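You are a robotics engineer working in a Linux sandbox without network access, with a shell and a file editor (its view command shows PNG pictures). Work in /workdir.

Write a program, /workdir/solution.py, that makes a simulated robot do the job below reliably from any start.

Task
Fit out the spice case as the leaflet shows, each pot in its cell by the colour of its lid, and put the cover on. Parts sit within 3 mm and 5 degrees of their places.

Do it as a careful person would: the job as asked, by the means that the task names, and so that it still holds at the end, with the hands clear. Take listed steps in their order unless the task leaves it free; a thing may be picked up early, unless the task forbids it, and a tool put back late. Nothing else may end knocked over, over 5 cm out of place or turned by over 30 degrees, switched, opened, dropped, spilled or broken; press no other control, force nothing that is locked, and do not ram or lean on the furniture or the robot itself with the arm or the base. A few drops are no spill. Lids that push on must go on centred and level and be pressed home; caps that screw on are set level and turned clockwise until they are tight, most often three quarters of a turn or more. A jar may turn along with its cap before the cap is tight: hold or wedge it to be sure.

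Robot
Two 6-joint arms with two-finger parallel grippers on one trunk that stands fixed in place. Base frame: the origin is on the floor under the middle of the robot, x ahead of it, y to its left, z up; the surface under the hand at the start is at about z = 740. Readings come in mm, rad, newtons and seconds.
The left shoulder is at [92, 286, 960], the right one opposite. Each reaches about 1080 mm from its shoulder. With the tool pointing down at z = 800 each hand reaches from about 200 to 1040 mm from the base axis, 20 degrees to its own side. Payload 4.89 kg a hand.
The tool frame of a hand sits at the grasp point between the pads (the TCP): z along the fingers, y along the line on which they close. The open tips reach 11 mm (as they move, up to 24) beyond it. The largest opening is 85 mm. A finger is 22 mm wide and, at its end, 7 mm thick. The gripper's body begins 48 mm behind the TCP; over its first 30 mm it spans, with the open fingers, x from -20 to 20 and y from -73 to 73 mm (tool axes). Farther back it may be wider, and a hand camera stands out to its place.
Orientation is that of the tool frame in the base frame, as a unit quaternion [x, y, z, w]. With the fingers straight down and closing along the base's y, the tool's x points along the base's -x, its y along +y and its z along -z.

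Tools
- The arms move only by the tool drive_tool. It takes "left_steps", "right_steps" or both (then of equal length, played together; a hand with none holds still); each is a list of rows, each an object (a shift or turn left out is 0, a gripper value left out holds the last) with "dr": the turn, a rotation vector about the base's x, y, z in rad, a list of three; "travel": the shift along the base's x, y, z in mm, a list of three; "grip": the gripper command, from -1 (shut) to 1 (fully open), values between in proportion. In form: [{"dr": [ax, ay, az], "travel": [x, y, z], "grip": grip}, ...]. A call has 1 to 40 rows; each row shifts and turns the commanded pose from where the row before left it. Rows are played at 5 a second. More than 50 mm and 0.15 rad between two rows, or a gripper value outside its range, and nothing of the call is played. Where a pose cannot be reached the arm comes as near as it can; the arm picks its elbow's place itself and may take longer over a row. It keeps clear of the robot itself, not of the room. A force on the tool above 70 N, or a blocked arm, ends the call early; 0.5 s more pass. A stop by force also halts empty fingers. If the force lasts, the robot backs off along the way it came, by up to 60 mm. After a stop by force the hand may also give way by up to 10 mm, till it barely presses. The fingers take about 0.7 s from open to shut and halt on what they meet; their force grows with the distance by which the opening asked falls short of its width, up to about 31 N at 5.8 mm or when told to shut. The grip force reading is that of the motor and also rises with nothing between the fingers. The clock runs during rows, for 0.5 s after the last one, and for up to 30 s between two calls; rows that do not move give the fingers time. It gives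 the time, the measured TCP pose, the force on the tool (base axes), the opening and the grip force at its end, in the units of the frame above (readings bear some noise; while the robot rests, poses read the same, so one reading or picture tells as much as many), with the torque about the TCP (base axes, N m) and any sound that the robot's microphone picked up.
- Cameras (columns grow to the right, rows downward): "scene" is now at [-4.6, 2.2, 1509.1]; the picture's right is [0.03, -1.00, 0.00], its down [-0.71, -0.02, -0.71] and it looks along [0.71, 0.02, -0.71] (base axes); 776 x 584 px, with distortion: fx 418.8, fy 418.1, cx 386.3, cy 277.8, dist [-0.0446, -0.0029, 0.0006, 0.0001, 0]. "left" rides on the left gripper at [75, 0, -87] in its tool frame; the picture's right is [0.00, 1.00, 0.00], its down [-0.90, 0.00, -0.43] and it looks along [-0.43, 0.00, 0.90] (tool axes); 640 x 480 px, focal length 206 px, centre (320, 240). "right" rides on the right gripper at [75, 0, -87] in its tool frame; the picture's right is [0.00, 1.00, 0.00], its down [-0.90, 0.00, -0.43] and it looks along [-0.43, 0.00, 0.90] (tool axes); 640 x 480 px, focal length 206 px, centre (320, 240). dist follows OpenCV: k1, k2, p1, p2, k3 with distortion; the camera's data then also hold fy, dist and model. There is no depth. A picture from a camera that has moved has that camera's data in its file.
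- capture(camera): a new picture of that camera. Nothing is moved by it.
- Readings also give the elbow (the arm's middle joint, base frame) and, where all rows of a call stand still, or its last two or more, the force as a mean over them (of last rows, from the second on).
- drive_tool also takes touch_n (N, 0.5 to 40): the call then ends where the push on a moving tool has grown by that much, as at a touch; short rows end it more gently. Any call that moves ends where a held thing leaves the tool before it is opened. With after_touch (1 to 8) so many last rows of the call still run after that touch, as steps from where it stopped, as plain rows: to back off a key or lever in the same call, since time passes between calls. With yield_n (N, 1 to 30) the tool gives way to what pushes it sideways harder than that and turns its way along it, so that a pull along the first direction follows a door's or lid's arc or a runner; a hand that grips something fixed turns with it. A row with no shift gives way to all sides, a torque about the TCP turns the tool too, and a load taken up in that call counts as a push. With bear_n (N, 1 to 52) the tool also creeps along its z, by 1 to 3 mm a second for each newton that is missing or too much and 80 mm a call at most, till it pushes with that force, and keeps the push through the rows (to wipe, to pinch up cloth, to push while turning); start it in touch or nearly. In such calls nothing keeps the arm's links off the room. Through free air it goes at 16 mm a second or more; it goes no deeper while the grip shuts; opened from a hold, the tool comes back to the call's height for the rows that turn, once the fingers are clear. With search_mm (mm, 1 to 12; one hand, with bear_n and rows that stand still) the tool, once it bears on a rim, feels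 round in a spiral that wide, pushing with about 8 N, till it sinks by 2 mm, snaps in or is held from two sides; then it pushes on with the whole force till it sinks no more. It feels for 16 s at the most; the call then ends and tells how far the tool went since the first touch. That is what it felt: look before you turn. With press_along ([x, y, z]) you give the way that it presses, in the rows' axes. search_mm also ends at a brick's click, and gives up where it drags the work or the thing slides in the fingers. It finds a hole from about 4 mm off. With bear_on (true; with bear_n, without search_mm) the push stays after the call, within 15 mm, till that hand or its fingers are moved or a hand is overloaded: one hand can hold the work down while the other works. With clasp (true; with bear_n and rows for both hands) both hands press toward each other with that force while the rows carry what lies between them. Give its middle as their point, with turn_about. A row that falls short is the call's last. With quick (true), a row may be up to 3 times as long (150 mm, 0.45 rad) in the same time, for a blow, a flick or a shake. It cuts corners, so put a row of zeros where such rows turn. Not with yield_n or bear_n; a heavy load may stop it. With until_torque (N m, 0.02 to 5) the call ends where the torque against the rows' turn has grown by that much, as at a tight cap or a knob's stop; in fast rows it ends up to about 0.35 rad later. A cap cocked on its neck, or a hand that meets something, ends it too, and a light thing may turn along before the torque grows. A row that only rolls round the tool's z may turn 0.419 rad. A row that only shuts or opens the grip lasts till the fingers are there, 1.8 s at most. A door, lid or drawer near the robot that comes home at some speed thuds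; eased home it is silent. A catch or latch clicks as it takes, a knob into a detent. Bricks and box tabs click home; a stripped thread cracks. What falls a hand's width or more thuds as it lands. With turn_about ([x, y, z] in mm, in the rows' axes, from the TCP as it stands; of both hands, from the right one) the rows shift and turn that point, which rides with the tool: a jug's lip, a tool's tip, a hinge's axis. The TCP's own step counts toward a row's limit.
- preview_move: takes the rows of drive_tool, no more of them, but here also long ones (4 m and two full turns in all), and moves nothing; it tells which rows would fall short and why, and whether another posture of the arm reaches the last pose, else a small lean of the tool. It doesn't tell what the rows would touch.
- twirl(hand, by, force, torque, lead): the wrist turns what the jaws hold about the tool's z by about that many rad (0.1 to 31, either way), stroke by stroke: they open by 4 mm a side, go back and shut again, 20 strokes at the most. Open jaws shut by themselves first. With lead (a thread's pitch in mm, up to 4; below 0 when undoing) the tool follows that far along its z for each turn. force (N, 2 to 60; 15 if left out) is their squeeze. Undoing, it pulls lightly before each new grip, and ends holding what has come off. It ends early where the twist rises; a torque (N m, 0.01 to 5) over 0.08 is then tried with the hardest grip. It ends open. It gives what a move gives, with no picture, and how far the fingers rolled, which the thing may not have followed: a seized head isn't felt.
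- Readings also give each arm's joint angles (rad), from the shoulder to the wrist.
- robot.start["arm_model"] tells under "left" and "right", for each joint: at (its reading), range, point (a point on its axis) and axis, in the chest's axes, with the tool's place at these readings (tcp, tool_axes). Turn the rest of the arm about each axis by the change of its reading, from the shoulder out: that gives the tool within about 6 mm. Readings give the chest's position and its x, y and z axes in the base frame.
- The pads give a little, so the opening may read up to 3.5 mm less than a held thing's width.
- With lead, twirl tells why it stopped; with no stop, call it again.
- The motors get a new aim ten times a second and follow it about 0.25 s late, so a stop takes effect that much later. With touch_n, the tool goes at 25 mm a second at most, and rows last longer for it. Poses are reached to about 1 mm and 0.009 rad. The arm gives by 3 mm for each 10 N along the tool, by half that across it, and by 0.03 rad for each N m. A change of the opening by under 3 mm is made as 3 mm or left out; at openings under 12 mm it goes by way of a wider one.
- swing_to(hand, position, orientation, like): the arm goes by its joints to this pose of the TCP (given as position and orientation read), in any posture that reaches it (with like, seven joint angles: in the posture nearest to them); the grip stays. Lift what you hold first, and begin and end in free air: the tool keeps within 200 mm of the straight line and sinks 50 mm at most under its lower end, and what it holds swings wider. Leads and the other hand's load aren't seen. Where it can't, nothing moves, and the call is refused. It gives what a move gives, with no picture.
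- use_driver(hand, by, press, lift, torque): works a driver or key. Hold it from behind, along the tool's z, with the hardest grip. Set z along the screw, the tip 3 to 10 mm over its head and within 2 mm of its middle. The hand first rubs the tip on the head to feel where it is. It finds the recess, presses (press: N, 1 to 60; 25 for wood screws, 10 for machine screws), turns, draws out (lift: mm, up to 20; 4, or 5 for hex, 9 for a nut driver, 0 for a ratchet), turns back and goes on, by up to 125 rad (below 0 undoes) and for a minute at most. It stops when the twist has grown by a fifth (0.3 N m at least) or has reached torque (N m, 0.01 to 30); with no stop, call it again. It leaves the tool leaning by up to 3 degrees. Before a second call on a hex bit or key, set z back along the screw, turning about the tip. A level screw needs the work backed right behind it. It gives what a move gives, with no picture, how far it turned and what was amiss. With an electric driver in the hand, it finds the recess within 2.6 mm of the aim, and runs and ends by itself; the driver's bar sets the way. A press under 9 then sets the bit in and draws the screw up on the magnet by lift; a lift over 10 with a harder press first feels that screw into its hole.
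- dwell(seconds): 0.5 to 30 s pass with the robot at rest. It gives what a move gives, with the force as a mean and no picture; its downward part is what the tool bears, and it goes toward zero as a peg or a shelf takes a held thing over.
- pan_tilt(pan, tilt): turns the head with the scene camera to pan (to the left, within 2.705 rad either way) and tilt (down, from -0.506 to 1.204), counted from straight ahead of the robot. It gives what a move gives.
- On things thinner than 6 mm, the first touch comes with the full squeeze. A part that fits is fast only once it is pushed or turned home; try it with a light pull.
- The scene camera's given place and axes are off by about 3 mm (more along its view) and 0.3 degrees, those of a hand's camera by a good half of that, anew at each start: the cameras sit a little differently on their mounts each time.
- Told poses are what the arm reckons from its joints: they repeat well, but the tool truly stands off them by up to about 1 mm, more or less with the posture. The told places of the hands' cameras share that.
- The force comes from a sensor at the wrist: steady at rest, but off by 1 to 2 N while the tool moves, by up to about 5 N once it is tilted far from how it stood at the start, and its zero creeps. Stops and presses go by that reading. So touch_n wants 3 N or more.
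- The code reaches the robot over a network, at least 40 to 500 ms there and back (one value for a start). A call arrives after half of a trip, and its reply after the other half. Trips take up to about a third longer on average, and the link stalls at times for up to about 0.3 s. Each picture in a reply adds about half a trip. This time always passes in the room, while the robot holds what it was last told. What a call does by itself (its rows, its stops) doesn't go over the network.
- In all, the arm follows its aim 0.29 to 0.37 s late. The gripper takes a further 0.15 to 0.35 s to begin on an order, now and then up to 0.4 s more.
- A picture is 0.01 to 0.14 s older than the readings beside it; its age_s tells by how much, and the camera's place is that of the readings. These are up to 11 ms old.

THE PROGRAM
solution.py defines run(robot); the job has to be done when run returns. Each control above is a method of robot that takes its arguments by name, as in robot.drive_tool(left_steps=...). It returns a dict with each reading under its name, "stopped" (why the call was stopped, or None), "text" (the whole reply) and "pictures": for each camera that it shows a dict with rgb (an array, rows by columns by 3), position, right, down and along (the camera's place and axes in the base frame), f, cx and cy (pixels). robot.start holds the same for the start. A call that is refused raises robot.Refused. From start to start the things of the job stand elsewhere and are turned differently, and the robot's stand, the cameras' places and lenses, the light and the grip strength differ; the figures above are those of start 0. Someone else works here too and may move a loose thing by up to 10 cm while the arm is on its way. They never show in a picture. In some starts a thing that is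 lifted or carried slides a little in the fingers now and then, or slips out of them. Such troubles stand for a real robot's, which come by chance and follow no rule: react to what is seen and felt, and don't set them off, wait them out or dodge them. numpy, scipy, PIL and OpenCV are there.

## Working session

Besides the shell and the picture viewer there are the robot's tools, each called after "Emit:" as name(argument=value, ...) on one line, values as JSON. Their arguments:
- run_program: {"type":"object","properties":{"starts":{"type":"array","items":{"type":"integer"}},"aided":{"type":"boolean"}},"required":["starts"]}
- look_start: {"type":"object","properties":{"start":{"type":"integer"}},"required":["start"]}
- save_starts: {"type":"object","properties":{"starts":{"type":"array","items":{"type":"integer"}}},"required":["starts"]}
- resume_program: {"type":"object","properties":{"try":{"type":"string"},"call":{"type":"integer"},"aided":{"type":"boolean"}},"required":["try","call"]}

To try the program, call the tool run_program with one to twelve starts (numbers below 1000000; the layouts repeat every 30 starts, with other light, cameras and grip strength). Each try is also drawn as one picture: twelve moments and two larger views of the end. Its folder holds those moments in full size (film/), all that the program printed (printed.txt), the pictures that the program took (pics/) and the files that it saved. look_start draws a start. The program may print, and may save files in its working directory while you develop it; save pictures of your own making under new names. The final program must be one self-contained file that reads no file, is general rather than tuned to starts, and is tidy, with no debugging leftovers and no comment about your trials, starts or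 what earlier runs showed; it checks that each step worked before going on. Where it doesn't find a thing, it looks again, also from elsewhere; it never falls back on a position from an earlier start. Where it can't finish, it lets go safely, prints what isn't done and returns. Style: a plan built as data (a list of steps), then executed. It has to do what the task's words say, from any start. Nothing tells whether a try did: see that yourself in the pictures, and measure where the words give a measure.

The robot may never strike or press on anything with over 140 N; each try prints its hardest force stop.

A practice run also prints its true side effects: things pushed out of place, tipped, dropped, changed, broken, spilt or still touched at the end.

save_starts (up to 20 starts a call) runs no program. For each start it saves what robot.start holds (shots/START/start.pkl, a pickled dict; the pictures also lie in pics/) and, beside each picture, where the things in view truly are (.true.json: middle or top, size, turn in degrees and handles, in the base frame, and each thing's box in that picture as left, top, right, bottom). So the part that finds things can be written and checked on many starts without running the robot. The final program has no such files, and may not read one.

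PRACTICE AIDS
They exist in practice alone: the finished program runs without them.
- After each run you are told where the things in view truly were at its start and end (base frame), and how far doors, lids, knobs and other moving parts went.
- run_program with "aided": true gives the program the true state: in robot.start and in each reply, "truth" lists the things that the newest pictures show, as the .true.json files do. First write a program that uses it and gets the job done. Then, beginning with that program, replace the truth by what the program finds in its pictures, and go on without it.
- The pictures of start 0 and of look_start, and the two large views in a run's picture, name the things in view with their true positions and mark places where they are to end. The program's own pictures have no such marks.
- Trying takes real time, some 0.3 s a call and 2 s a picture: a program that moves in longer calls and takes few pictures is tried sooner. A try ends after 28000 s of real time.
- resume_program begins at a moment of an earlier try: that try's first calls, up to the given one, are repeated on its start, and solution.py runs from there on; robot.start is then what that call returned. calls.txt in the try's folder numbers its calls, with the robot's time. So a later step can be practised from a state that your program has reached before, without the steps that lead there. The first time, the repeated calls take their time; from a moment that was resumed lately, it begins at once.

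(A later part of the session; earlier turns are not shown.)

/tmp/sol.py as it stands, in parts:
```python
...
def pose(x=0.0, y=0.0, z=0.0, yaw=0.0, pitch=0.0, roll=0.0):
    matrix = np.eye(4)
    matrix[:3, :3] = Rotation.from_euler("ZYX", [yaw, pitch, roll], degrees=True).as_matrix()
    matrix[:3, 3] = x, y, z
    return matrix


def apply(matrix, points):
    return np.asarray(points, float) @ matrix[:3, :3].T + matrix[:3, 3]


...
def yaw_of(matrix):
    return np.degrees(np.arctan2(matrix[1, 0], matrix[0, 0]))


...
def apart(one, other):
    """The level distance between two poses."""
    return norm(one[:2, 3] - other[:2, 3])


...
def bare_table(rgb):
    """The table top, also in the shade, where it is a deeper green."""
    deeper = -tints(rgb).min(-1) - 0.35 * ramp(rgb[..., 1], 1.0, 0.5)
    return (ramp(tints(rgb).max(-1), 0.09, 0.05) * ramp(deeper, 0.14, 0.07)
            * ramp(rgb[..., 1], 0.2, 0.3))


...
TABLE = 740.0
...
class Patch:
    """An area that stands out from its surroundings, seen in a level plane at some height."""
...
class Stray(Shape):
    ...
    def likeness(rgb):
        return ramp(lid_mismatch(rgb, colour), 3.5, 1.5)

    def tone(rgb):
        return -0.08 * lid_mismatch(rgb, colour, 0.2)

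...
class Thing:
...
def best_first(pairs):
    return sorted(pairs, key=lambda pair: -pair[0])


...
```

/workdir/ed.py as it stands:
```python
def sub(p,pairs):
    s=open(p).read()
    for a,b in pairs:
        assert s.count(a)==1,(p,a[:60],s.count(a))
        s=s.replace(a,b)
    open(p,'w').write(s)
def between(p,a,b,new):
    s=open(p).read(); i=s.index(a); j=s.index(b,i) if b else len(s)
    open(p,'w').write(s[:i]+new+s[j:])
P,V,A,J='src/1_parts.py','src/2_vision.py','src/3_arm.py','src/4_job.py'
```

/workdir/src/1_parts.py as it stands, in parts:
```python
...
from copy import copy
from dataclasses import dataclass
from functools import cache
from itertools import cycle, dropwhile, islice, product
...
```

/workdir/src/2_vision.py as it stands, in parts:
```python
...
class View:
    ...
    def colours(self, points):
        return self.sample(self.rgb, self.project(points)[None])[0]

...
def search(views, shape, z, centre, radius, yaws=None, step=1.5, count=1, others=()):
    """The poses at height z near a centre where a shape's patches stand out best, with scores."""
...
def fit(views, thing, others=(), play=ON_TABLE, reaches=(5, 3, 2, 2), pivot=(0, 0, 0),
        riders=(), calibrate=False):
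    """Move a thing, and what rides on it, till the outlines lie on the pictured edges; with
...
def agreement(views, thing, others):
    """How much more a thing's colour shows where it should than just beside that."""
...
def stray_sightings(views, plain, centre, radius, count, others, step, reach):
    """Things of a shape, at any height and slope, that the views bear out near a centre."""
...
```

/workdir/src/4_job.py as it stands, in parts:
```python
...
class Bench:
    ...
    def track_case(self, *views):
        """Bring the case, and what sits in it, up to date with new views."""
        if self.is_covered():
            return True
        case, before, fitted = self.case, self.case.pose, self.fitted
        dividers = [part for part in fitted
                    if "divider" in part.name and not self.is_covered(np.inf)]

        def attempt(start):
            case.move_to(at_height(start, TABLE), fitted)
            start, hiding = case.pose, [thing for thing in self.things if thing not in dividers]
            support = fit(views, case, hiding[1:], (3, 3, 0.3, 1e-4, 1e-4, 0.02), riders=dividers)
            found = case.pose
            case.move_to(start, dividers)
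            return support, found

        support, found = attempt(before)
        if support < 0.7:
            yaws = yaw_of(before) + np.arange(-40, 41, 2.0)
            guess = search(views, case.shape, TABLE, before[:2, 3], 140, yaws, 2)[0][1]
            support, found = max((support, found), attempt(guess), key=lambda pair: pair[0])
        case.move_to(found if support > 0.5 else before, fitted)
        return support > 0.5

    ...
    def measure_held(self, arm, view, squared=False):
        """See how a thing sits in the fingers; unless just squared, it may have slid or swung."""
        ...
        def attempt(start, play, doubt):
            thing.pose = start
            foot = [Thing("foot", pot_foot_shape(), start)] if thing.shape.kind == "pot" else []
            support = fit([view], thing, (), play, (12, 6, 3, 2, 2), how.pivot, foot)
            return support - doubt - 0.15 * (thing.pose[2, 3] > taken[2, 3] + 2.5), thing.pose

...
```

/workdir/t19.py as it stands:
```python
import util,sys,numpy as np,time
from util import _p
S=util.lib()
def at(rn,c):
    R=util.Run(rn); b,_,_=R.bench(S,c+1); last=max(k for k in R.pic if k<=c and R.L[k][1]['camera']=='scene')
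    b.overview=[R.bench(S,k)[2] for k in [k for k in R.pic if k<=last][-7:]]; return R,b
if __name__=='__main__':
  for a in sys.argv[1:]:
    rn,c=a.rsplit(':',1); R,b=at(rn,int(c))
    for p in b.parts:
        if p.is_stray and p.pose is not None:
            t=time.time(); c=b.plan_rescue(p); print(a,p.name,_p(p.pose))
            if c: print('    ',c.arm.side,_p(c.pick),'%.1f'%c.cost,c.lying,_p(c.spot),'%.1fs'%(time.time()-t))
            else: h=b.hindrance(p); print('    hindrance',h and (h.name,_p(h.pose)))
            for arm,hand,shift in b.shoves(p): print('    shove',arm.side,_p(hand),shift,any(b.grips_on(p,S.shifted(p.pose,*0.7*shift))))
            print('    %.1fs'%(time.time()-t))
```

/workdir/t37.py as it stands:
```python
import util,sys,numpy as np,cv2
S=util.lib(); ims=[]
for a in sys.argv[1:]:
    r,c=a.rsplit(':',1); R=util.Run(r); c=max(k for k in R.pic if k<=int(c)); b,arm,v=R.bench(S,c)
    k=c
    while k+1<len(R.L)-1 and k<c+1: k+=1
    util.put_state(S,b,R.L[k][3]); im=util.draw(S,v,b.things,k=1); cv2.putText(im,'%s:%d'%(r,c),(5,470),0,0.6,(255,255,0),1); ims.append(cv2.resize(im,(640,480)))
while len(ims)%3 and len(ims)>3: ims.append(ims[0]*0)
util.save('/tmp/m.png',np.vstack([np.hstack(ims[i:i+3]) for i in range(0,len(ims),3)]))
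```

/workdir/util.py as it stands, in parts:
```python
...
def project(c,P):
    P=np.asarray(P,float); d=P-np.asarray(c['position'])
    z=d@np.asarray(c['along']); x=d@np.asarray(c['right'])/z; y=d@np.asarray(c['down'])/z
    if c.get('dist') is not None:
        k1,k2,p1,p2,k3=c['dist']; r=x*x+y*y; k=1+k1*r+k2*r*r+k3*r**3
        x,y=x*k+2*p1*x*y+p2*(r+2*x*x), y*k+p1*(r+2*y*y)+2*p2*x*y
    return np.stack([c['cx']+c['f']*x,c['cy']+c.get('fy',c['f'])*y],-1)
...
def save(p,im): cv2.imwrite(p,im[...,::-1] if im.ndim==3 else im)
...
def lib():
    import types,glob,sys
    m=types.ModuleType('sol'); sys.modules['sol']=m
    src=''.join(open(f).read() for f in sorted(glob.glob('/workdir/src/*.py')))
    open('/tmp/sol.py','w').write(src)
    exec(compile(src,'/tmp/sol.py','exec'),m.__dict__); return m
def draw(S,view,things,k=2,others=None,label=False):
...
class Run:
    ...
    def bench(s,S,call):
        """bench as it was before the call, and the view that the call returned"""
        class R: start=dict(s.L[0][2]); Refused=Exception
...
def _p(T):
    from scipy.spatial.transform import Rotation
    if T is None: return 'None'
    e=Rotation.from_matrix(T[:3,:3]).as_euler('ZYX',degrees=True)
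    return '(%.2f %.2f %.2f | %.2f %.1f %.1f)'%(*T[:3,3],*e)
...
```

```bash
cd /workdir && grep -n -E '^\[c(4[0-9]|5[0-9]|6[0-9]|7[0-5]) ' runs/036_start44/printed.txt | cut -c1-200 | head -30; grep -E '^\[c(66[5-9]|6[7-9][0-9]|7[0-2][0-9]) ' runs/036_start44/printed.txt | cut -c1-200 | head -40; rm -f /tmp/m.png; python3 t37.py 36:44:680 36:44:682 36:44:684 36:44:687 36:44:689 36:44:693
```

```text
30:[c41 p19 t107]   confirm long divider (905.13 323.76 758.18 | 95.31 -0.0 -0.0) moved (5.32 -7.70 0.26 | 0.06 -0.0 0.0) [0.19, 0.1]
31:[c41 p19 t107]   evidence flip 0.13
32:[c41 p19 t107]   pick left cost 25.7 (0.00 -2.30 37.92 | 0.00 0.0 4.0) 180 0
33:[c43 p20 t112]   confirm long divider (904.75 324.20 758.04 | -84.85 0.0 0.0) moved (-0.48 -0.34 -0.13 | -0.16 -0.0 -0.0) [0.27]
34:[c46 p20 t117]   picked True 7.9 19.9
35:[c46 p20 t117]   set down (716.61 75.18 740.00 | 30.00 0.0 0.0)
36:[c49 p21 t126]       TRUTH long divider [761. 102. 854.] 30.0 tilt 0
37:[c49 p21 t126]   held change (0.22 0.11 0.11 | 0.15 -0.1 -0.0) sup 0.46 0.47 7.9 at (716.77 75.55 835.93 | 30.15 0.2 -0.0)
38:[c52 p21 t133]   lowered () (0.24 0.05 0.07 | 0.17 0.0 -0.1) [0.46 0.2  0.8 ] [-0.04  0.    0.04]
39:[c54 p21 t137]   pick right cost 23.0 (-4.14 0.00 38.95 | 0.00 -15.0 0.0) 0 180
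40:[c57 p22 t145]       TRUTH long divider [762. 102. 758.] 30.0 tilt 0
41:[c57 p22 t145]   confirm long divider (715.46 74.98 740.03 | 29.77 -0.0 0.0) moved (-1.34 0.36 -0.05 | -0.40 -0.0 0.1) [0.31]
42:[c60 p22 t151]   picked True 7.9 19.9
43:[c60 p22 t151] TEXT case belief [-49.41 -47.94] 1
44:[c63 p23 t158]       TRUTH long divider [801. -65. 854.] 92.0 tilt 1
45:[c63 p23 t158]   held change (0.23 0.08 -0.00 | -0.20 0.0 -0.0) sup 0.56 0.56 7.9 at (802.97 -118.80 835.73 | 92.20 -0.3 -0.1)
46:[c63 p23 t158]   case change (-41.87 51.18 0.03 | -1.71 -0.0 0.0) sup 0.76 True
47:[c65 p24 t162]       TRUTH long divider [851. -23. 854.] 91.0 tilt 0
48:[c65 p24 t162]   held change (1.13 0.02 -0.37 | -0.02 0.0 0.0) sup 0.51 0.52 7.9 at (852.01 -75.29 835.30 | 90.67 -0.1 -0.1)
49:[c65 p24 t162]   case change (-4.73 -0.42 0.21 | 0.09 -0.0 0.0) sup 0.74 True
50:[c67 p24 t168]   ! square_up the long divider did not meet the case sup 0.74
51:[c67 p24 t168]   ! carry_out the long divider did not meet the case sup 0.74
53:[c67 p24 t168]   set down (715.46 74.98 740.03 | 29.77 -0.0 0.0)
54:[c70 p25 t174]       TRUTH long divider [759. 101. 864.] 30.0 tilt 11
55:[c70 p25 t174]   ! measure_held the long divider does not sit in the fingers as it should sup 0.18
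56:[c73 p25 t182]   lowered () (-0.11 0.32 -0.98 | -0.08 0.1 -0.1) [0.32 0.16 2.  ] [-0.05  0.04  0.05]
[c665 p197 t1435]   lined 3 (-0.53 -0.52 0.04 | -0.33 -0.3 -0.5) [ 0.  -0.5 -1.2] [0.05 0.02 0.01]
[c666 p197 t1438]   lowered () (-0.03 -0.31 0.04 | -0.33 -0.3 -0.5) [ 0.28 -0.29  0.7 ] [0.01 0.03 0.01]
[c669 p198 t1442]   case change (-0.25 -0.01 -0.02 | 0.00 0.0 0.0) sup 0.89 True
[c669 p198 t1442]   seat brown pot True (-0.31 -0.55 0.92 | -0.00 -0.1 0.0) sup 0.48 looks 1
[c669 p198 t1442] STEP black pot (-26.50 -32.00 8.00 | 0.00 0.0 0.0)
[c669 p198 t1442]   pick left cost 0.0 (0.00 0.00 65.15 | 0.00 0.0 0.0) 0 45
[c671 p199 t1445]   confirm black pot (799.42 292.54 740.14 | -0.00 -0.0 0.0) moved (-0.34 0.01 0.62 | 0.00 0.0 0.0) [0.6]
[c674 p199 t1450]   picked True 42.5 19.9
[c676 p199 t1455] TEXT ['heard: thud', 'stopped in row 9 (left hand): the held thing left the tool; the commanded pose is now the measured one']
[c676 p199 t1455]   ! carry_out the black pot slipped out of the fingers sup 0.84
[c692 p206 t1481]   case change (0.38 -0.65 -0.20 | 0.03 0.0 0.0) sup 0.89 True
[c698 p209 t1507] STRAYS black pot [785. 104.] 0.11 (734.29 87.81 772.04 | -4.65 67.7 -0.8) [0.1]
[c698 p209 t1507] strays black pot [785. 104.]  []
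[c698 p209 t1507] strays black pot [941. -53.] 0.10 (794.77 116.00 755.12 | -109.96 71.9 1.1) []
[c698 p209 t1507] survey cpu 30.6
[c698 p209 t1507]      black pot None []
[c698 p209 t1507]      grey pot (765.30 225.70 739.76 | -0.00 -0.0 -0.0) [0.33]
[c698 p209 t1507]      white pot (838.14 90.37 740.50 | -0.00 -0.0 0.0) [0.64]
[c698 p209 t1507]      tube (647.38 -116.75 751.52 | 82.11 0.0 0.0) [0.51, 0.14]
[c698 p209 t1507]      cover (939.44 -363.85 739.83 | 87.34 0.0 0.0) [0.28]
[c698 p209 t1507] STEP black pot (-26.50 -32.00 8.00 | 0.00 0.0 0.0)
[c698 p209 t1507]   ! carry_out no black pot is in sight sup 0.16
[c714 p216 t1552]   case change (-0.14 0.24 0.18 | 0.01 0.0 -0.0) sup 0.89 True
[c720 p219 t1577] STRAYS black pot [785. 104.]  []
[c720 p219 t1577] strays black pot [785. 104.]  []
[c720 p219 t1577] strays black pot [941. -53.] 0.15 (792.40 110.57 748.95 | -100.76 74.9 -1.3) [0.13, 0.12, 0.11]
[c720 p219 t1577] survey cpu 29.7
[c720 p219 t1577]      black pot None []
[c720 p219 t1577]      grey pot (765.54 225.83 739.85 | -0.00 -0.0 -0.0) [0.35]
[c720 p219 t1577]      white pot (838.09 90.17 740.64 | 0.00 -0.0 -0.0) [0.66]
[c720 p219 t1577]      tube (647.46 -116.44 751.60 | 82.20 0.0 0.0) [0.5, 0.14]
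[c720 p219 t1577]      cover (939.68 -364.04 739.95 | 87.27 0.0 -0.0) [0.26]
[c720 p219 t1577] STEP black pot (-26.50 -32.00 8.00 | 0.00 0.0 0.0)
[c720 p219 t1577]   ! carry_out no black pot is in sight sup 0.20
```

View /tmp/m.png

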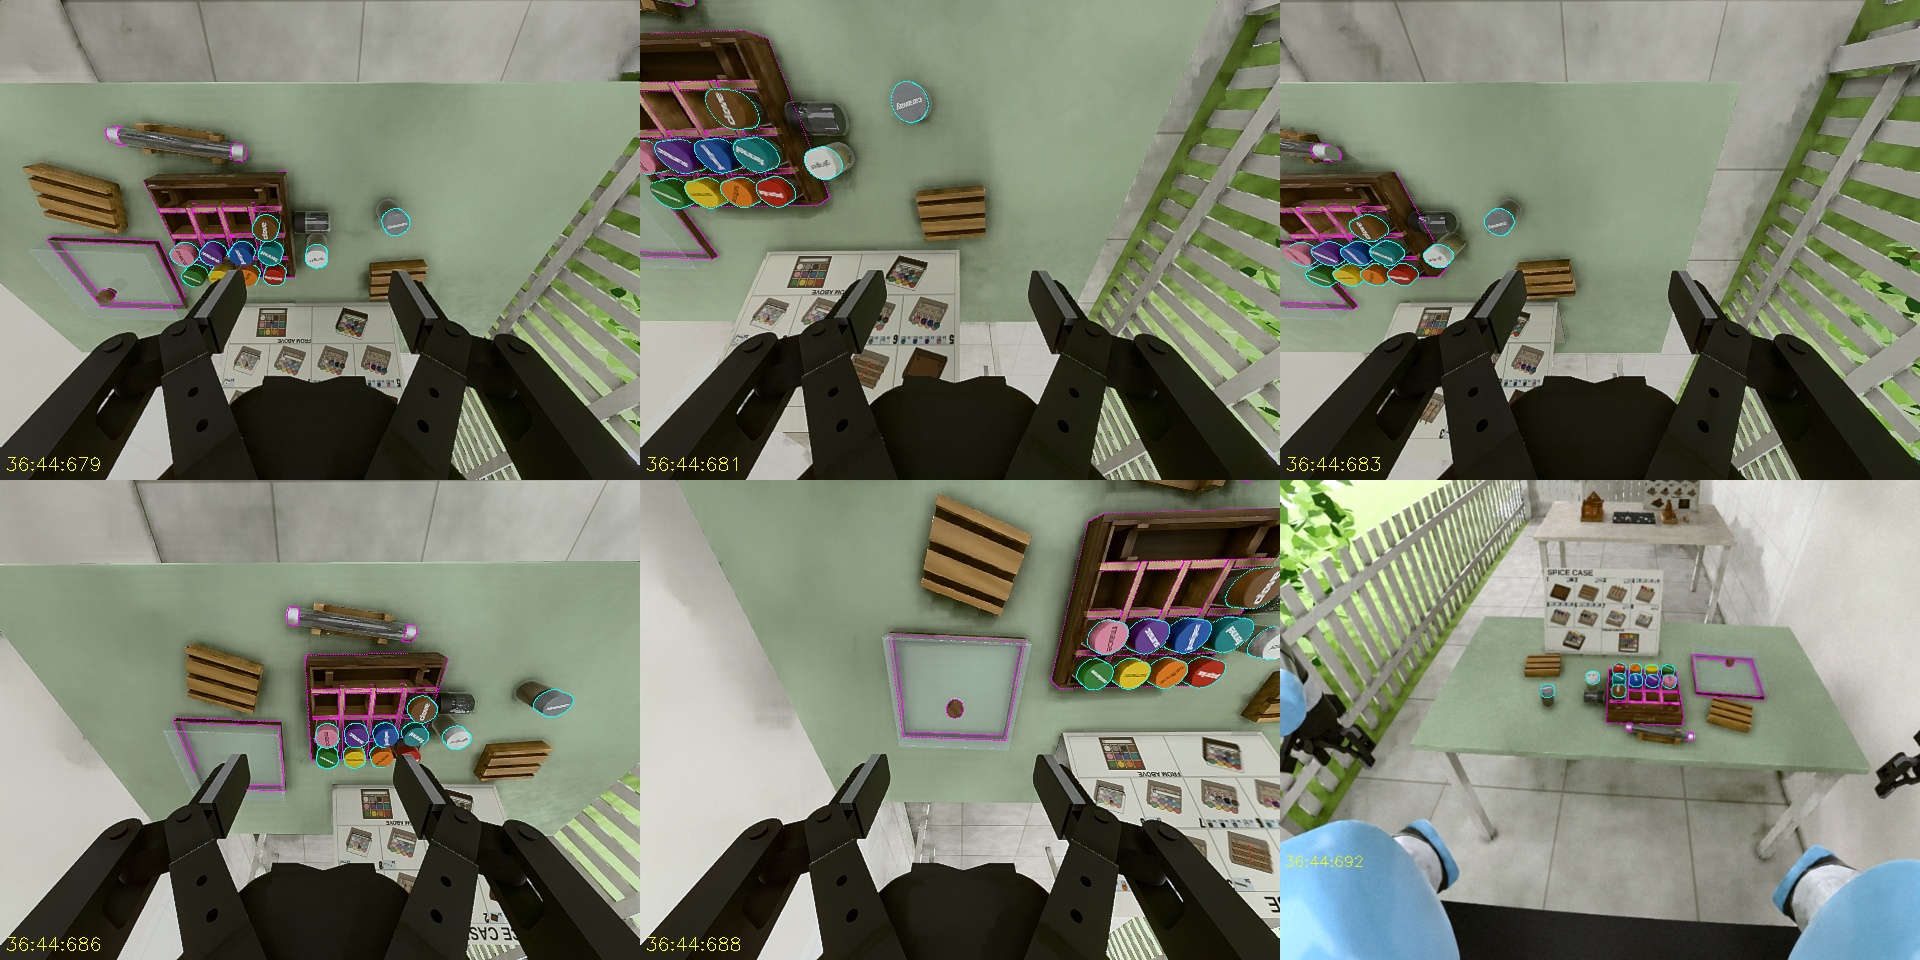

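```bash
cd /workdir && rm -f /tmp/m.png; grep -h "STRAYS .* pot" runs/0[23]*/printed.txt -H | sed -E 's/runs\/0([0-9]+)_start([0-9]+)\/printed.txt:\[c([0-9]+) p[0-9]+ t[0-9]+\] STRAYS/\1:\2:\3/' | cut -c1-130 | awk '{k=substr($1,1,5) $2; if(n[k]++<3) print}' | head -70; cat > t48.py <<'EOF'
import util,sys,numpy as np,cv2
S=util.lib(); R=util.Run('36:44'); ims=[]
for c in 694,696,698:
    b,arm,v=R.bench(S,c); u=v.project(np.array([[770,75,761.]]))[0].astype(int)
    im=np.clip(v.rgb*np.array([140,155,130]),0,255); im=np.pad((255*(im/255)**0.7).astype(np.uint8),((90,90),(90,90),(0,0)))
    ims.append(cv2.resize(im[u[1]:u[1]+180,u[0]:u[0]+180],None,fx=3,fy=3,interpolation=cv2.INTER_CUBIC))
util.save('/tmp/m.png',np.hstack(ims))
EOF
python3 t48.py
```

```text
20:13:304 red pot [807.  -6.] 0.62 (804.70 -4.53 739.10 | -101.70 1.7 0.0) [0.62, 0.62, 0.62, 0.62]
20:13:311 black pot [859.  25.]  []
20:13:318 black pot [ 838. -201.] 0.56 (767.87 -160.15 763.54 | 135.77 87.3 164.2) [0.56, 0.55, 0.42, 0.34]
20:13:350 black pot [ 797. -176.] 0.57 (768.45 -159.91 761.39 | 150.52 89.6 179.5) [0.56, 0.42, 0.38, 0.2]
22:12:337 orange pot [ 642. -104.] 0.48 (638.84 -27.49 767.22 | -32.88 79.8 178.0) [0.2]
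22:12:343 orange pot [614. -13.] 0.57 (635.35 -29.58 757.57 | -16.42 90.0 -163.6) [0.57, 0.54, 0.38, 0.37]
22:12:362 orange pot [716. -13.] 0.44 (747.53 -13.66 750.87 | -176.45 82.4 5.9) [0.43, 0.39, 0.38, 0.38]
22:12:442 green pot [723. -75.]  []
22:12:449 green pot [693.  43.] 0.58 (697.38 7.88 757.05 | -69.44 89.8 -170.6) [0.57, 0.53, 0.39, 0.38]
23:14:314 red pot [835. 213.] 0.60 (875.46 230.83 761.35 | -87.65 87.5 177.7) [0.6, 0.56, 0.55, 0.34]
23:14:320 red pot [873. 263.] 0.64 (875.37 230.08 763.22 | -87.52 86.7 177.5) [0.63, 0.61, 0.59, 0.53]
23:14:339 red pot [641.  24.] 0.75 (606.86 29.13 762.78 | -179.96 87.2 180.0) [0.55, 0.39, 0.38, 0.38]
23:14:494 blue pot [817. -35.] 0.41 (767.65 20.09 782.63 | -59.99 58.7 -0.6) [0.39, 0.38, 0.33, 0.31]
23:14:536 blue pot [633.  35.] 0.70 (611.38 43.19 761.26 | -33.63 87.9 -176.4) [0.64, 0.57, 0.55, 0.14]
23:14:542 blue pot [586.  63.] 0.69 (611.44 41.18 765.18 | -34.23 84.9 -175.8) [0.68, 0.67]
23:17:439 teal pot [662. 176.] 0.62 (659.82 208.26 762.71 | 157.47 87.2 172.5) [0.62, 0.44, 0.43, 0.18]
24:0:279 yellow pot [570. 306.] 0.63 (631.29 344.04 736.92 | -143.23 4.6 0.1) [0.63, 0.62, 0.6, 0.59]
24:16:42 yellow pot [646. 319.] 0.54 (632.27 313.61 741.14 | -59.94 14.8 0.1) [0.53, 0.51, 0.48, 0.48]
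24:16:289 yellow pot [647. 289.] 0.48 (637.41 295.92 738.46 | 64.82 5.5 0.0) [0.47, 0.44, 0.39, 0.38]
24:18:270 red pot [742. 227.] 0.64 (744.05 227.23 737.78 | 176.47 1.7 -0.0) [0.64, 0.51, 0.5, 0.47]
24:18:447 pink pot [576. 458.] 0.70 (571.32 478.56 764.49 | -69.46 85.5 -170.5) [0.7, 0.65, 0.65, 0.33]
24:18:453 pink pot [566. 509.] 0.67 (571.77 478.37 762.75 | -69.34 88.4 -170.7) [0.66, 0.66, 0.44, 0.43]
26:32:456 green pot [ 536. -104.] 0.46 (548.35 -27.49 784.13 | -165.62 2.0 0.0) [0.23, 0.19, 0.18, 0.16]
26:32:462 green pot [527. -33.] 0.55 (551.89 -28.06 783.73 | 177.47 5.5 0.1) [0.55, 0.54, 0.38, 0.3]
26:33:74 blue pot [689.  78.] 0.25 (686.42 99.07 744.68 | -82.39 22.6 -0.1) [0.24, 0.23, 0.13, 0.12]
26:33:273 blue pot [691.  67.] 0.66 (690.19 76.16 738.54 | 104.35 1.9 -0.0) [0.65, 0.65, 0.53, 0.46]
26:33:567 purple pot [ 795. -169.] 0.64 (776.40 -111.32 783.86 | 169.84 62.2 -0.7) [0.61, 0.61, 0.59, 0.55]
26:33:573 purple pot [ 738. -105.] 0.71 (774.17 -110.00 781.21 | 173.12 58.2 1.3) [0.71, 0.61]
34:46:443 white pot [801. 217.] 0.61 (799.54 238.87 762.40 | -70.40 88.7 -169.6) [0.61, 0.58, 0.58, 0.36]
34:46:449 white pot [794. 271.] 0.62 (799.00 238.52 760.39 | 94.48 87.9 -4.5) [0.56, 0.55, 0.53, 0.53]
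36:44:595 pink pot [728.  99.] 0.51 (752.00 100.96 763.53 | 163.40 87.9 -163.4) [0.51, 0.48, 0.31, 0.28]
36:44:601 pink pot [779.  83.] 0.53 (752.47 101.57 761.00 | -16.85 88.7 16.8) [0.53, 0.52]
36:44:620 pink pot [640. 201.] 0.73 (640.01 168.64 760.01 | 103.66 88.5 12.8) [0.73, 0.73, 0.73, 0.68]
36:44:698 black pot [785. 104.] 0.11 (734.29 87.81 772.04 | -4.65 67.7 -0.8) [0.1]
36:44:720 black pot [785. 104.]  []
36:44:742 black pot [785. 104.]  []
36:48:367 teal pot [543. 287.] 0.78 (530.21 302.72 763.97 | -55.68 86.2 175.7) [0.78, 0.76, 0.7, 0.56]
36:48:373 teal pot [510. 327.] 0.80 (530.49 302.99 761.40 | -40.39 89.3 -169.6) [0.79, 0.79, 0.62, 0.61]
```

View /tmp/m.png

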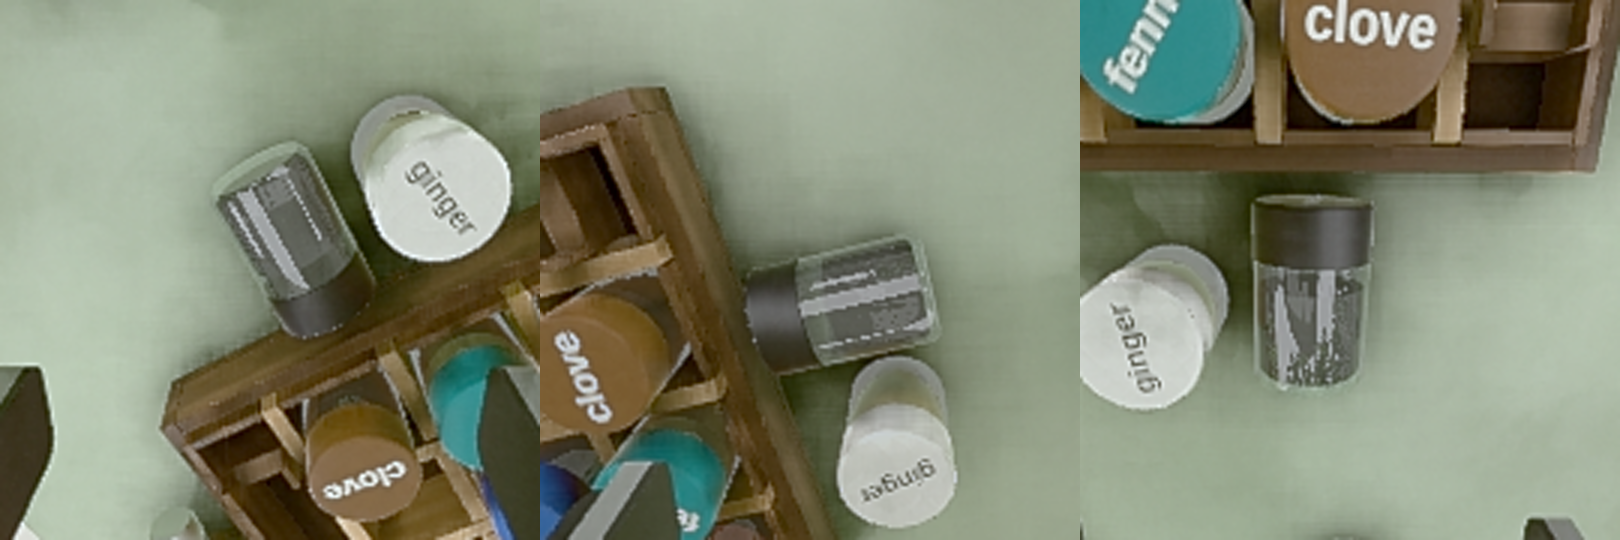

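```bash
cd /workdir && rm -f /tmp/m.png; sed -n 1,92p src/2_vision.py; cat > t48.py <<'EOF'
import util,sys,numpy as np,cv2
from util import _p
S=util.lib(); R=util.Run('36:44'); ims=[]; vs=[]
for c in 694,696,698:
    b,arm,v=R.bench(S,c); vs.append(v)
plain=b.shapes['black pot']; sh=plain.stray
t=S.Thing('black pot',sh,S.pose(776,82,740,-90)); s=S.fit(vs,t,b.things,S.ON_TABLE,(8,5,3,2,2),sh.pivot); print(_p(t.pose),s,S.agreement(vs,t,b.things))
for z in 740,752,764: print([('%.2f'%a,_p(p)) for a,p in S.search(vs,sh,z,(785,104),110,None,2.5,4)])
for m,x in S.stray_sightings(vs,plain,(785,104),110,3,b.things,2.5,5)[:8]: print('%.2f'%m,_p(x.pose))
for v in vs:
    u=v.project(np.array([[770,75,761.]]))[0].astype(int)
    col=[]
    for im in util.draw(S,v,[t],k=1),np.dstack([255*sh.patches[0].likeness(v.rgb)]*3),np.dstack([np.clip(255+400*sh.tone(v.rgb),0,255)]*3):
        im=np.pad(im.astype(np.uint8),((60,60),(60,60),(0,0)))
        col.append(cv2.resize(im[u[1]:u[1]+120,u[0]:u[0]+120],None,fx=3,fy=3,interpolation=cv2.INTER_CUBIC))
    ims.append(np.vstack(col))
    print('lid',v.colours(S.apply(t.pose,[(24,y,21+np.sqrt(21**2-y*y)) for y in(-12,0,12)])).tolist(),'body',v.colours(S.apply(t.pose,[(-10,y,21+np.sqrt(21**2-y*y)) for y in(-12,0,12)])).round(2).tolist()) if 0 else print(np.vstack([v.colours(S.apply(t.pose,[(x,y,21+np.sqrt(21**2-y*y)) for y in(-12,0,12)])).ravel() for x in (24,-10)]+[v.colours(S.apply(t.pose,[(36,y,0) for y in(-40,-28,30)])).ravel()]))
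util.save('/tmp/m.png',np.hstack(ims))
EOF
python3 t48.py
```

```text
# ---------------------------------------------------------------- seeing

# How far a pose may give in a fit: mm along, then rad about, the thing's own axes.
ON_TABLE = (30, 30, 0.5, 1e-4, 1e-4, 0.2)
ANYHOW = (20, 20, 20, 0.3, 0.3, 0.3)
MOUNT_PLAY = (1.5, 1.5, 2.5, 0.003, 0.003, 0.003)

# The right half of the gripper in its own camera's picture, at openings of 8 and 85 mm.
GRIPPER_SHUT = np.array([(0, 368), (14, 368), (12, 305), (5, 290), (5, 248), (26, 248), (42, 290),
                         (84, 294), (300, 440), (300, 480), (0, 480)])
GRIPPER_OPEN = np.array([(0, 364), (76, 364), (84, 335), (66, 290), (68, 260), (96, 260),
                         (146, 316), (208, 322), (320, 440), (320, 480), (0, 480)])


class View:
    """A picture, evened out by the colour of the table, with the camera that took it."""

    def __init__(self, picture, table, mount, opening=None):
        self.told = np.eye(4)
        self.told[:3] = np.array([picture[k] for k in ("right", "down", "along", "position")]).T
        self.mount = mount
        self.focal = np.array([picture["f"], picture.get("fy", picture["f"])])
        self.centre = np.array([picture["cx"], picture["cy"]])
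        self.distortion = picture.get("dist")
        rgb = np.asarray(picture["rgb"], np.float32)
        self.clear = np.ones(rgb.shape[:2], np.float32)
        if opening is not None:
            share = (opening - 8) / 77
            half = GRIPPER_SHUT + (GRIPPER_OPEN - GRIPPER_SHUT) * (share, share ** 3)
            for side in (-1, 1):
                cv2.fillPoly(self.clear, [np.int32(half * (side, 1) + (self.centre[0], 0))], 0)
        self.rgb = rgb / self.table_colour(rgb, table)

    def table_colour(self, rgb, table):
        rows, columns = (5 * index for index in np.nonzero(self.clear[::5, ::5]))
        flat = (np.column_stack([columns, rows]) - self.centre) / self.focal
        rays = np.column_stack([flat, np.ones(len(flat))]) @ self.camera[:3, :3].T
        spots = self.eye + rays * (TABLE - self.eye[2]) / np.minimum(rays[:, 2:], -1e-3)
        pixels = rgb[rows, columns] + 1
        green = 1 - (pixels[:, 0] + pixels[:, 2]) / (2 * pixels[:, 1])
        bare = (table.covers(spots) & (green > 0.06) & (green < 0.26)
                & (pixels[:, 1] > 70) & (pixels[:, 0] < 1.08 * pixels[:, 1]))
        return np.median(pixels[bare] if bare.sum() > 50 else pixels, 0)

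    @property
    def camera(self):
        return self.told @ nudge(self.mount)

    @property
    def eye(self):
        return self.camera[:3, 3]

    def project(self, points):
        local = apply(inv(self.camera), points)
        flat = np.clip(local[..., :2] / np.maximum(local[..., 2:], 1e-3), -1.8, 1.8)
        if self.distortion is not None:
            k1, k2, p1, p2, k3 = self.distortion
            r2 = np.minimum((flat ** 2).sum(-1, keepdims=True), 2.0)
            skew = 2 * (flat @ np.array([p2, p1]))[..., None]
            flat = flat * (1 + k1 * r2 + k2 * r2 ** 2 + k3 * r2 ** 3 + skew) + r2 * (p2, p1)
        return flat * self.focal + self.centre

    @staticmethod
    def sample(image, pixels):
        return cv2.remap(image, np.float32(pixels), None, cv2.INTER_LINEAR)

    def shows(self, points):
        return self.sample(self.clear, self.project(points)[None])[0] > 0.99

    def colours(self, points):
        return self.sample(self.rgb, self.project(points)[None])[0]

    def without(self, things):
        """The same view, blind to where some things are."""
        view = copy(self)
        view.clear = self.clear.copy()
        corners = np.array(list(product((-1, 1), repeat=3)))
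        for thing in things:
            for solid in thing.shape.solids:
                pixels = self.project(apply(thing.pose, solid.middle + corners * (solid.half + 1)))
                cv2.fillConvexPoly(view.clear, cv2.convexHull(np.int32(pixels.round())), 0)
        return view

    def level(self, grid, z):
        """The picture thrown onto a level plane, and where that plane is in sight."""
        pixels = self.project(np.dstack([grid, np.full(grid.shape[:2], z)]))
        return self.sample(self.rgb, pixels), np.float32(self.sample(self.clear, pixels) > 0.99)


def stencils(patch, half, step):
    """Masks of a patch and of a band round it."""
    grid = square_grid((0, 0), half, step)
(785.36 84.23 740.62 | -90.02 -0.0 0.0) 0.4218148 0.26182321746316833
[('0.38', '(755.00 59.00 740.00 | 0.00 0.0 0.0)'), ('0.17', '(760.00 79.00 740.00 | 0.00 0.0 0.0)'), ('0.17', '(760.00 99.00 740.00 | 0.00 0.0 0.0)'), ('0.09', '(812.50 56.50 740.00 | 0.00 0.0 0.0)')]
[('0.38', '(757.50 64.00 752.00 | 0.00 0.0 0.0)'), ('0.20', '(760.00 99.00 752.00 | 0.00 0.0 0.0)'), ('0.08', '(807.50 59.00 752.00 | 0.00 0.0 0.0)'), ('0.06', '(755.00 44.00 752.00 | 0.00 0.0 0.0)')]
[('0.35', '(757.50 69.00 764.00 | 0.00 0.0 0.0)'), ('0.18', '(767.50 94.00 764.00 | 0.00 0.0 0.0)'), ('0.10', '(755.00 49.00 764.00 | 0.00 0.0 0.0)'), ('0.06', '(807.50 56.50 764.00 | 0.00 0.0 0.0)')]
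0.15 (785.80 37.83 741.50 | 90.26 -0.7 -0.2)
0.15 (785.51 37.64 741.61 | 90.32 -0.5 -0.0)
0.12 (772.67 85.08 765.26 | -3.67 -22.3 -0.4)
0.10 (790.78 42.57 741.60 | 105.28 -3.9 0.5)
0.10 (790.82 109.64 732.59 | 72.93 -74.6 -0.2)
0.10 (792.14 97.73 734.96 | -164.92 -34.8 0.6)
0.10 (791.71 97.92 734.41 | -166.20 -35.4 0.1)
0.10 (787.83 108.87 731.99 | -99.27 -26.2 0.4)
[[0.32 0.28 0.31 0.26 0.23 0.21 0.16 0.1  0.02]
 [0.76 0.71 0.84 0.43 0.4  0.41 0.52 0.49 0.53]
 [0.63 0.63 0.6  0.53 0.49 0.48 0.15 0.16 0.03]]
[[0.46 0.41 0.49 0.22 0.19 0.15 0.22 0.16 0.08]
 [0.41 0.37 0.4  0.43 0.4  0.42 0.38 0.33 0.28]
 [0.59 0.58 0.54 0.47 0.47 0.41 0.37 0.3  0.23]]
[[0.43 0.39 0.45 0.28 0.25 0.24 0.2  0.16 0.07]
 [0.5  0.48 0.51 0.43 0.41 0.43 0.56 0.5  0.54]
 [0.66 0.66 0.64 0.56 0.56 0.53 0.21 0.22 0.09]]
```

View /tmp/m.png

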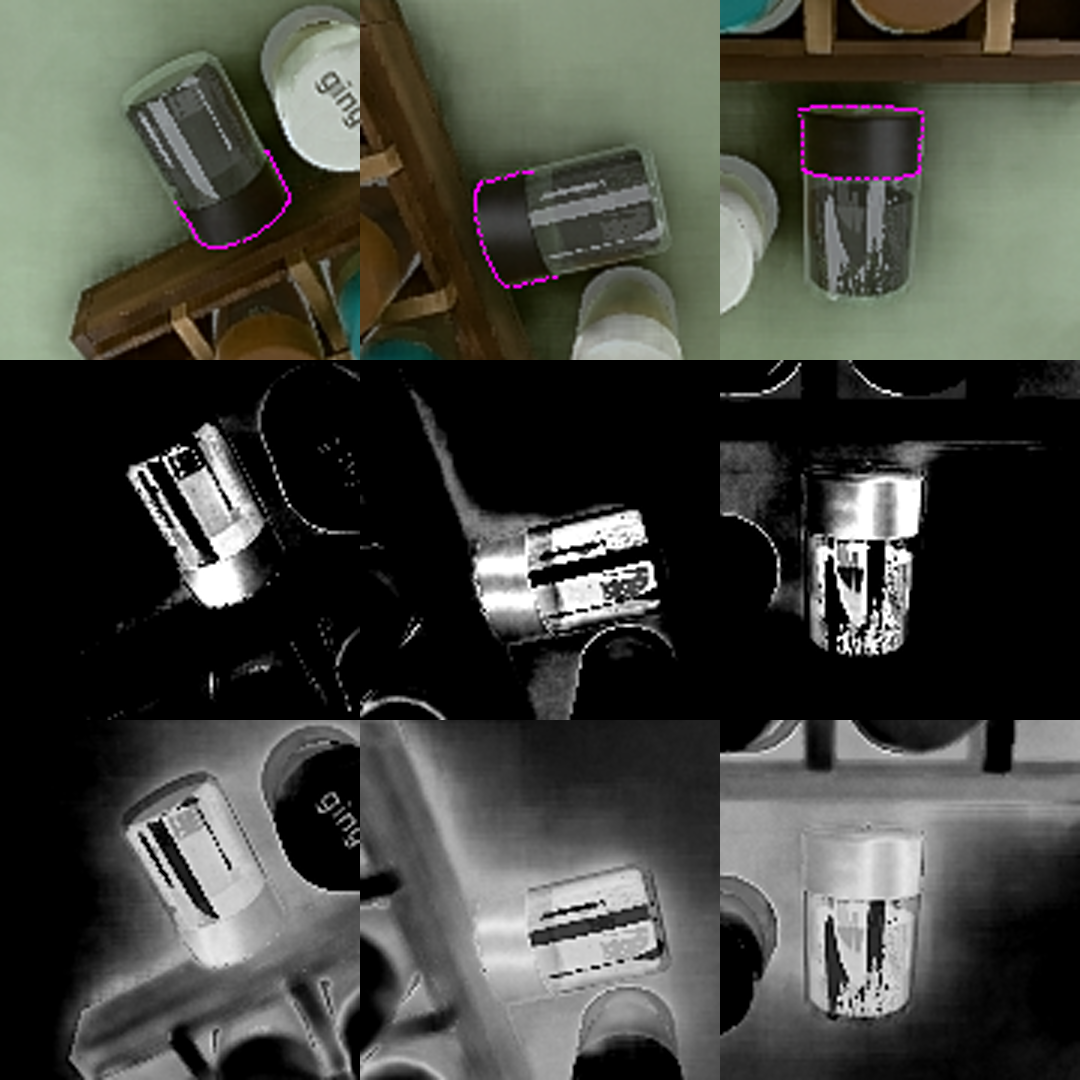

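```bash
cd /workdir && cat > t49.py <<'EOF'
import util,sys,re,time,numpy as np,cv2
from util import _p
from t19 import at,S
for st in (42,43,44,45,47,48):
    R=util.Run('36:%d'%st); true=R.L[30][3]['things'][0][0]; out=[]
    for l in open(R.dir+'/printed.txt'):
        if 'case belief' in l:
            c=min(k for k in R.pic if k>int(l[2:].split()[0])); b,arm,v=R.bench(S,c); n=len(b.fitted); t=time.time()
            try: b.measure_held(arm,v)
            except S.Trouble: pass
            ok=b.track_case(v); e=S.apart(b.case.pose,true)
            out.append('%d:%s'%(n,'ok' if ok and e<6 else 'WRONG%.0f@%d'%(e,c) if ok else 'lost@%d'%c))
    print(st,*out,'%.1fs'%(time.time()-t))
    if st in(42,45,47):
        R,b=at('36:%d'%st,len(R.L)-2); t=time.time(); print('   survey',b.track_case(*b.overview[:6]),S.apart(b.case.pose,true),'%.1fs'%(time.time()-t))
EOF
python3 t49.py
```

```text
42 0:ok 5:ok 16:ok 18:ok 19:lost@532 1.4s
   survey False 60.37061181826187 2.8s
43 0:ok 2:ok 5:ok 18:ok 19:lost@609 1.4sTraceback (most recent call last):
  File "/workdir/t49.py", line 9, in <module>
    try: b.measure_held(arm,v)
         ~~~~~~~~~~~~~~^^^^^^^
  File "/tmp/sol.py", line 1637, in measure_held
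    thing, how = arm.held, HANDLING[arm.held.shape.kind]
                                    ^^^^^^^^^^^^^^
AttributeError: 'NoneType' object has no attribute 'shape'
```

```bash
cd /workdir && cat > t50.py <<'EOF'
import util,sys,re,time,numpy as np,cv2
from util import _p
from t19 import at,S
from dataclasses import replace
for st in (42,45,47):
    R=util.Run('36:%d'%st); true=R.L[30][3]['things'][0][0]
    R,b=at('36:%d'%st,len(R.L)-2); vs=b.overview[:6]; sh=b.case.shape; yaws=S.yaw_of(true)+np.arange(-40,41,2.)
    print(st,_p(true))
    A=S.Patch(lambda rgb:1-S.bare_table(rgb),sh.solids,S.RIM)
    for name,ps in ('now',sh.patches),('walls',sh.patches[1:]),('nt',[A,sh.patches[1]]):
        print('  ',name,[('%.2f'%a,'%.0f'%S.apart(p,true),'%.0f'%(S.yaw_of(p)-S.yaw_of(true))) for a,p in S.search(vs,replace(sh,patches=ps),740,b.case.pose[:2,3],140,yaws,2,3)])
EOF
python3 t50.py
```

```text
42 (669.25 -181.14 740.07 | 0.43 -0.0 0.0)
   now [('0.19', '37', '0'), ('0.17', '14', '0'), ('0.16', '57', '0')]
   walls [('0.16', '3', '0'), ('0.09', '55', '0'), ('0.09', '119', '-22')]
   nt [('0.25', '16', '0'), ('0.22', '55', '0'), ('0.21', '33', '0')]
45 (716.80 -37.59 740.83 | -83.92 0.0 0.0)
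   now [('0.15', '59', '-2'), ('0.14', '1', '0'), ('0.11', '21', '0')]
   walls [('0.19', '1', '0'), ('0.16', '53', '0'), ('0.10', '19', '0')]
   nt [('0.24', '17', '0'), ('0.19', '3', '0'), ('0.18', '37', '0')]
47 (811.25 -164.61 740.04 | -94.36 0.0 0.0)
   now [('0.21', '16', '0'), ('0.17', '38', '0'), ('0.17', '70', '0')]
   walls [('0.17', '2', '0'), ('0.09', '38', '0'), ('0.08', '22', '0')]
   nt [('0.26', '18', '0'), ('0.21', '38', '0'), ('0.19', '2', '0')]
```

```bash
cd /workdir && cat > /tmp/e.py <<'EOF'
from ed import *
sub(J,[('''        support, found = attempt(before)
        if support < 0.7:
            yaws = yaw_of(before) + np.arange(-40, 41, 2.0)
            guess = search(views, case.shape, TABLE, before[:2, 3], 140, yaws, 2)[0][1]
            support, found = max((support, found), attempt(guess), key=lambda pair: pair[0])
''','''        ranking = [attempt(before)]
        if ranking[0][0] < 0.7:
            rim = replace(case.shape, patches=case.shape.patches[1:])
            yaws = yaw_of(before) + np.arange(-40, 41, 2.0)
            guesses = search(views, rim, TABLE, before[:2, 3], 140, yaws, 2, 3)
            ranking += [attempt(guess) for _, guess in guesses]
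        support, found = best_first(ranking)[0]
''')])
sub(P,[("from dataclasses import dataclass\n","from dataclasses import dataclass, replace\n")])
EOF
PYTHONPATH=. python3 /tmp/e.py; sed -i 's/            try: b.measure_held(arm,v)/            if not arm.held: continue\n            try: b.measure_held(arm,v)/' t49.py; python3 t49.py
```

```text
42 0:ok 5:ok 16:ok 18:ok 19:lost@532 1.1s
   survey True 1.0801016660635245 4.0s
43 0:ok 2:ok 5:ok 18:ok 19:ok 1.1s
44 0:ok 3:ok 4:WRONG52@336 5:ok 8:ok 12:ok 0.0s
45 0:ok 1:ok 2:ok 5:ok 14:lost@515 16:ok 18:ok 19:lost@642 1.1s
   survey True 1.136637261107439 4.1s
47 2:ok 4:ok 5:ok 7:ok 12:ok 13:ok 18:ok 1.1s
   survey True 0.7506111062493558 4.0s
48 0:ok 2:ok 5:ok 6:ok 7:ok 9:ok 18:ok 19:WRONG39@620 1.2s
```

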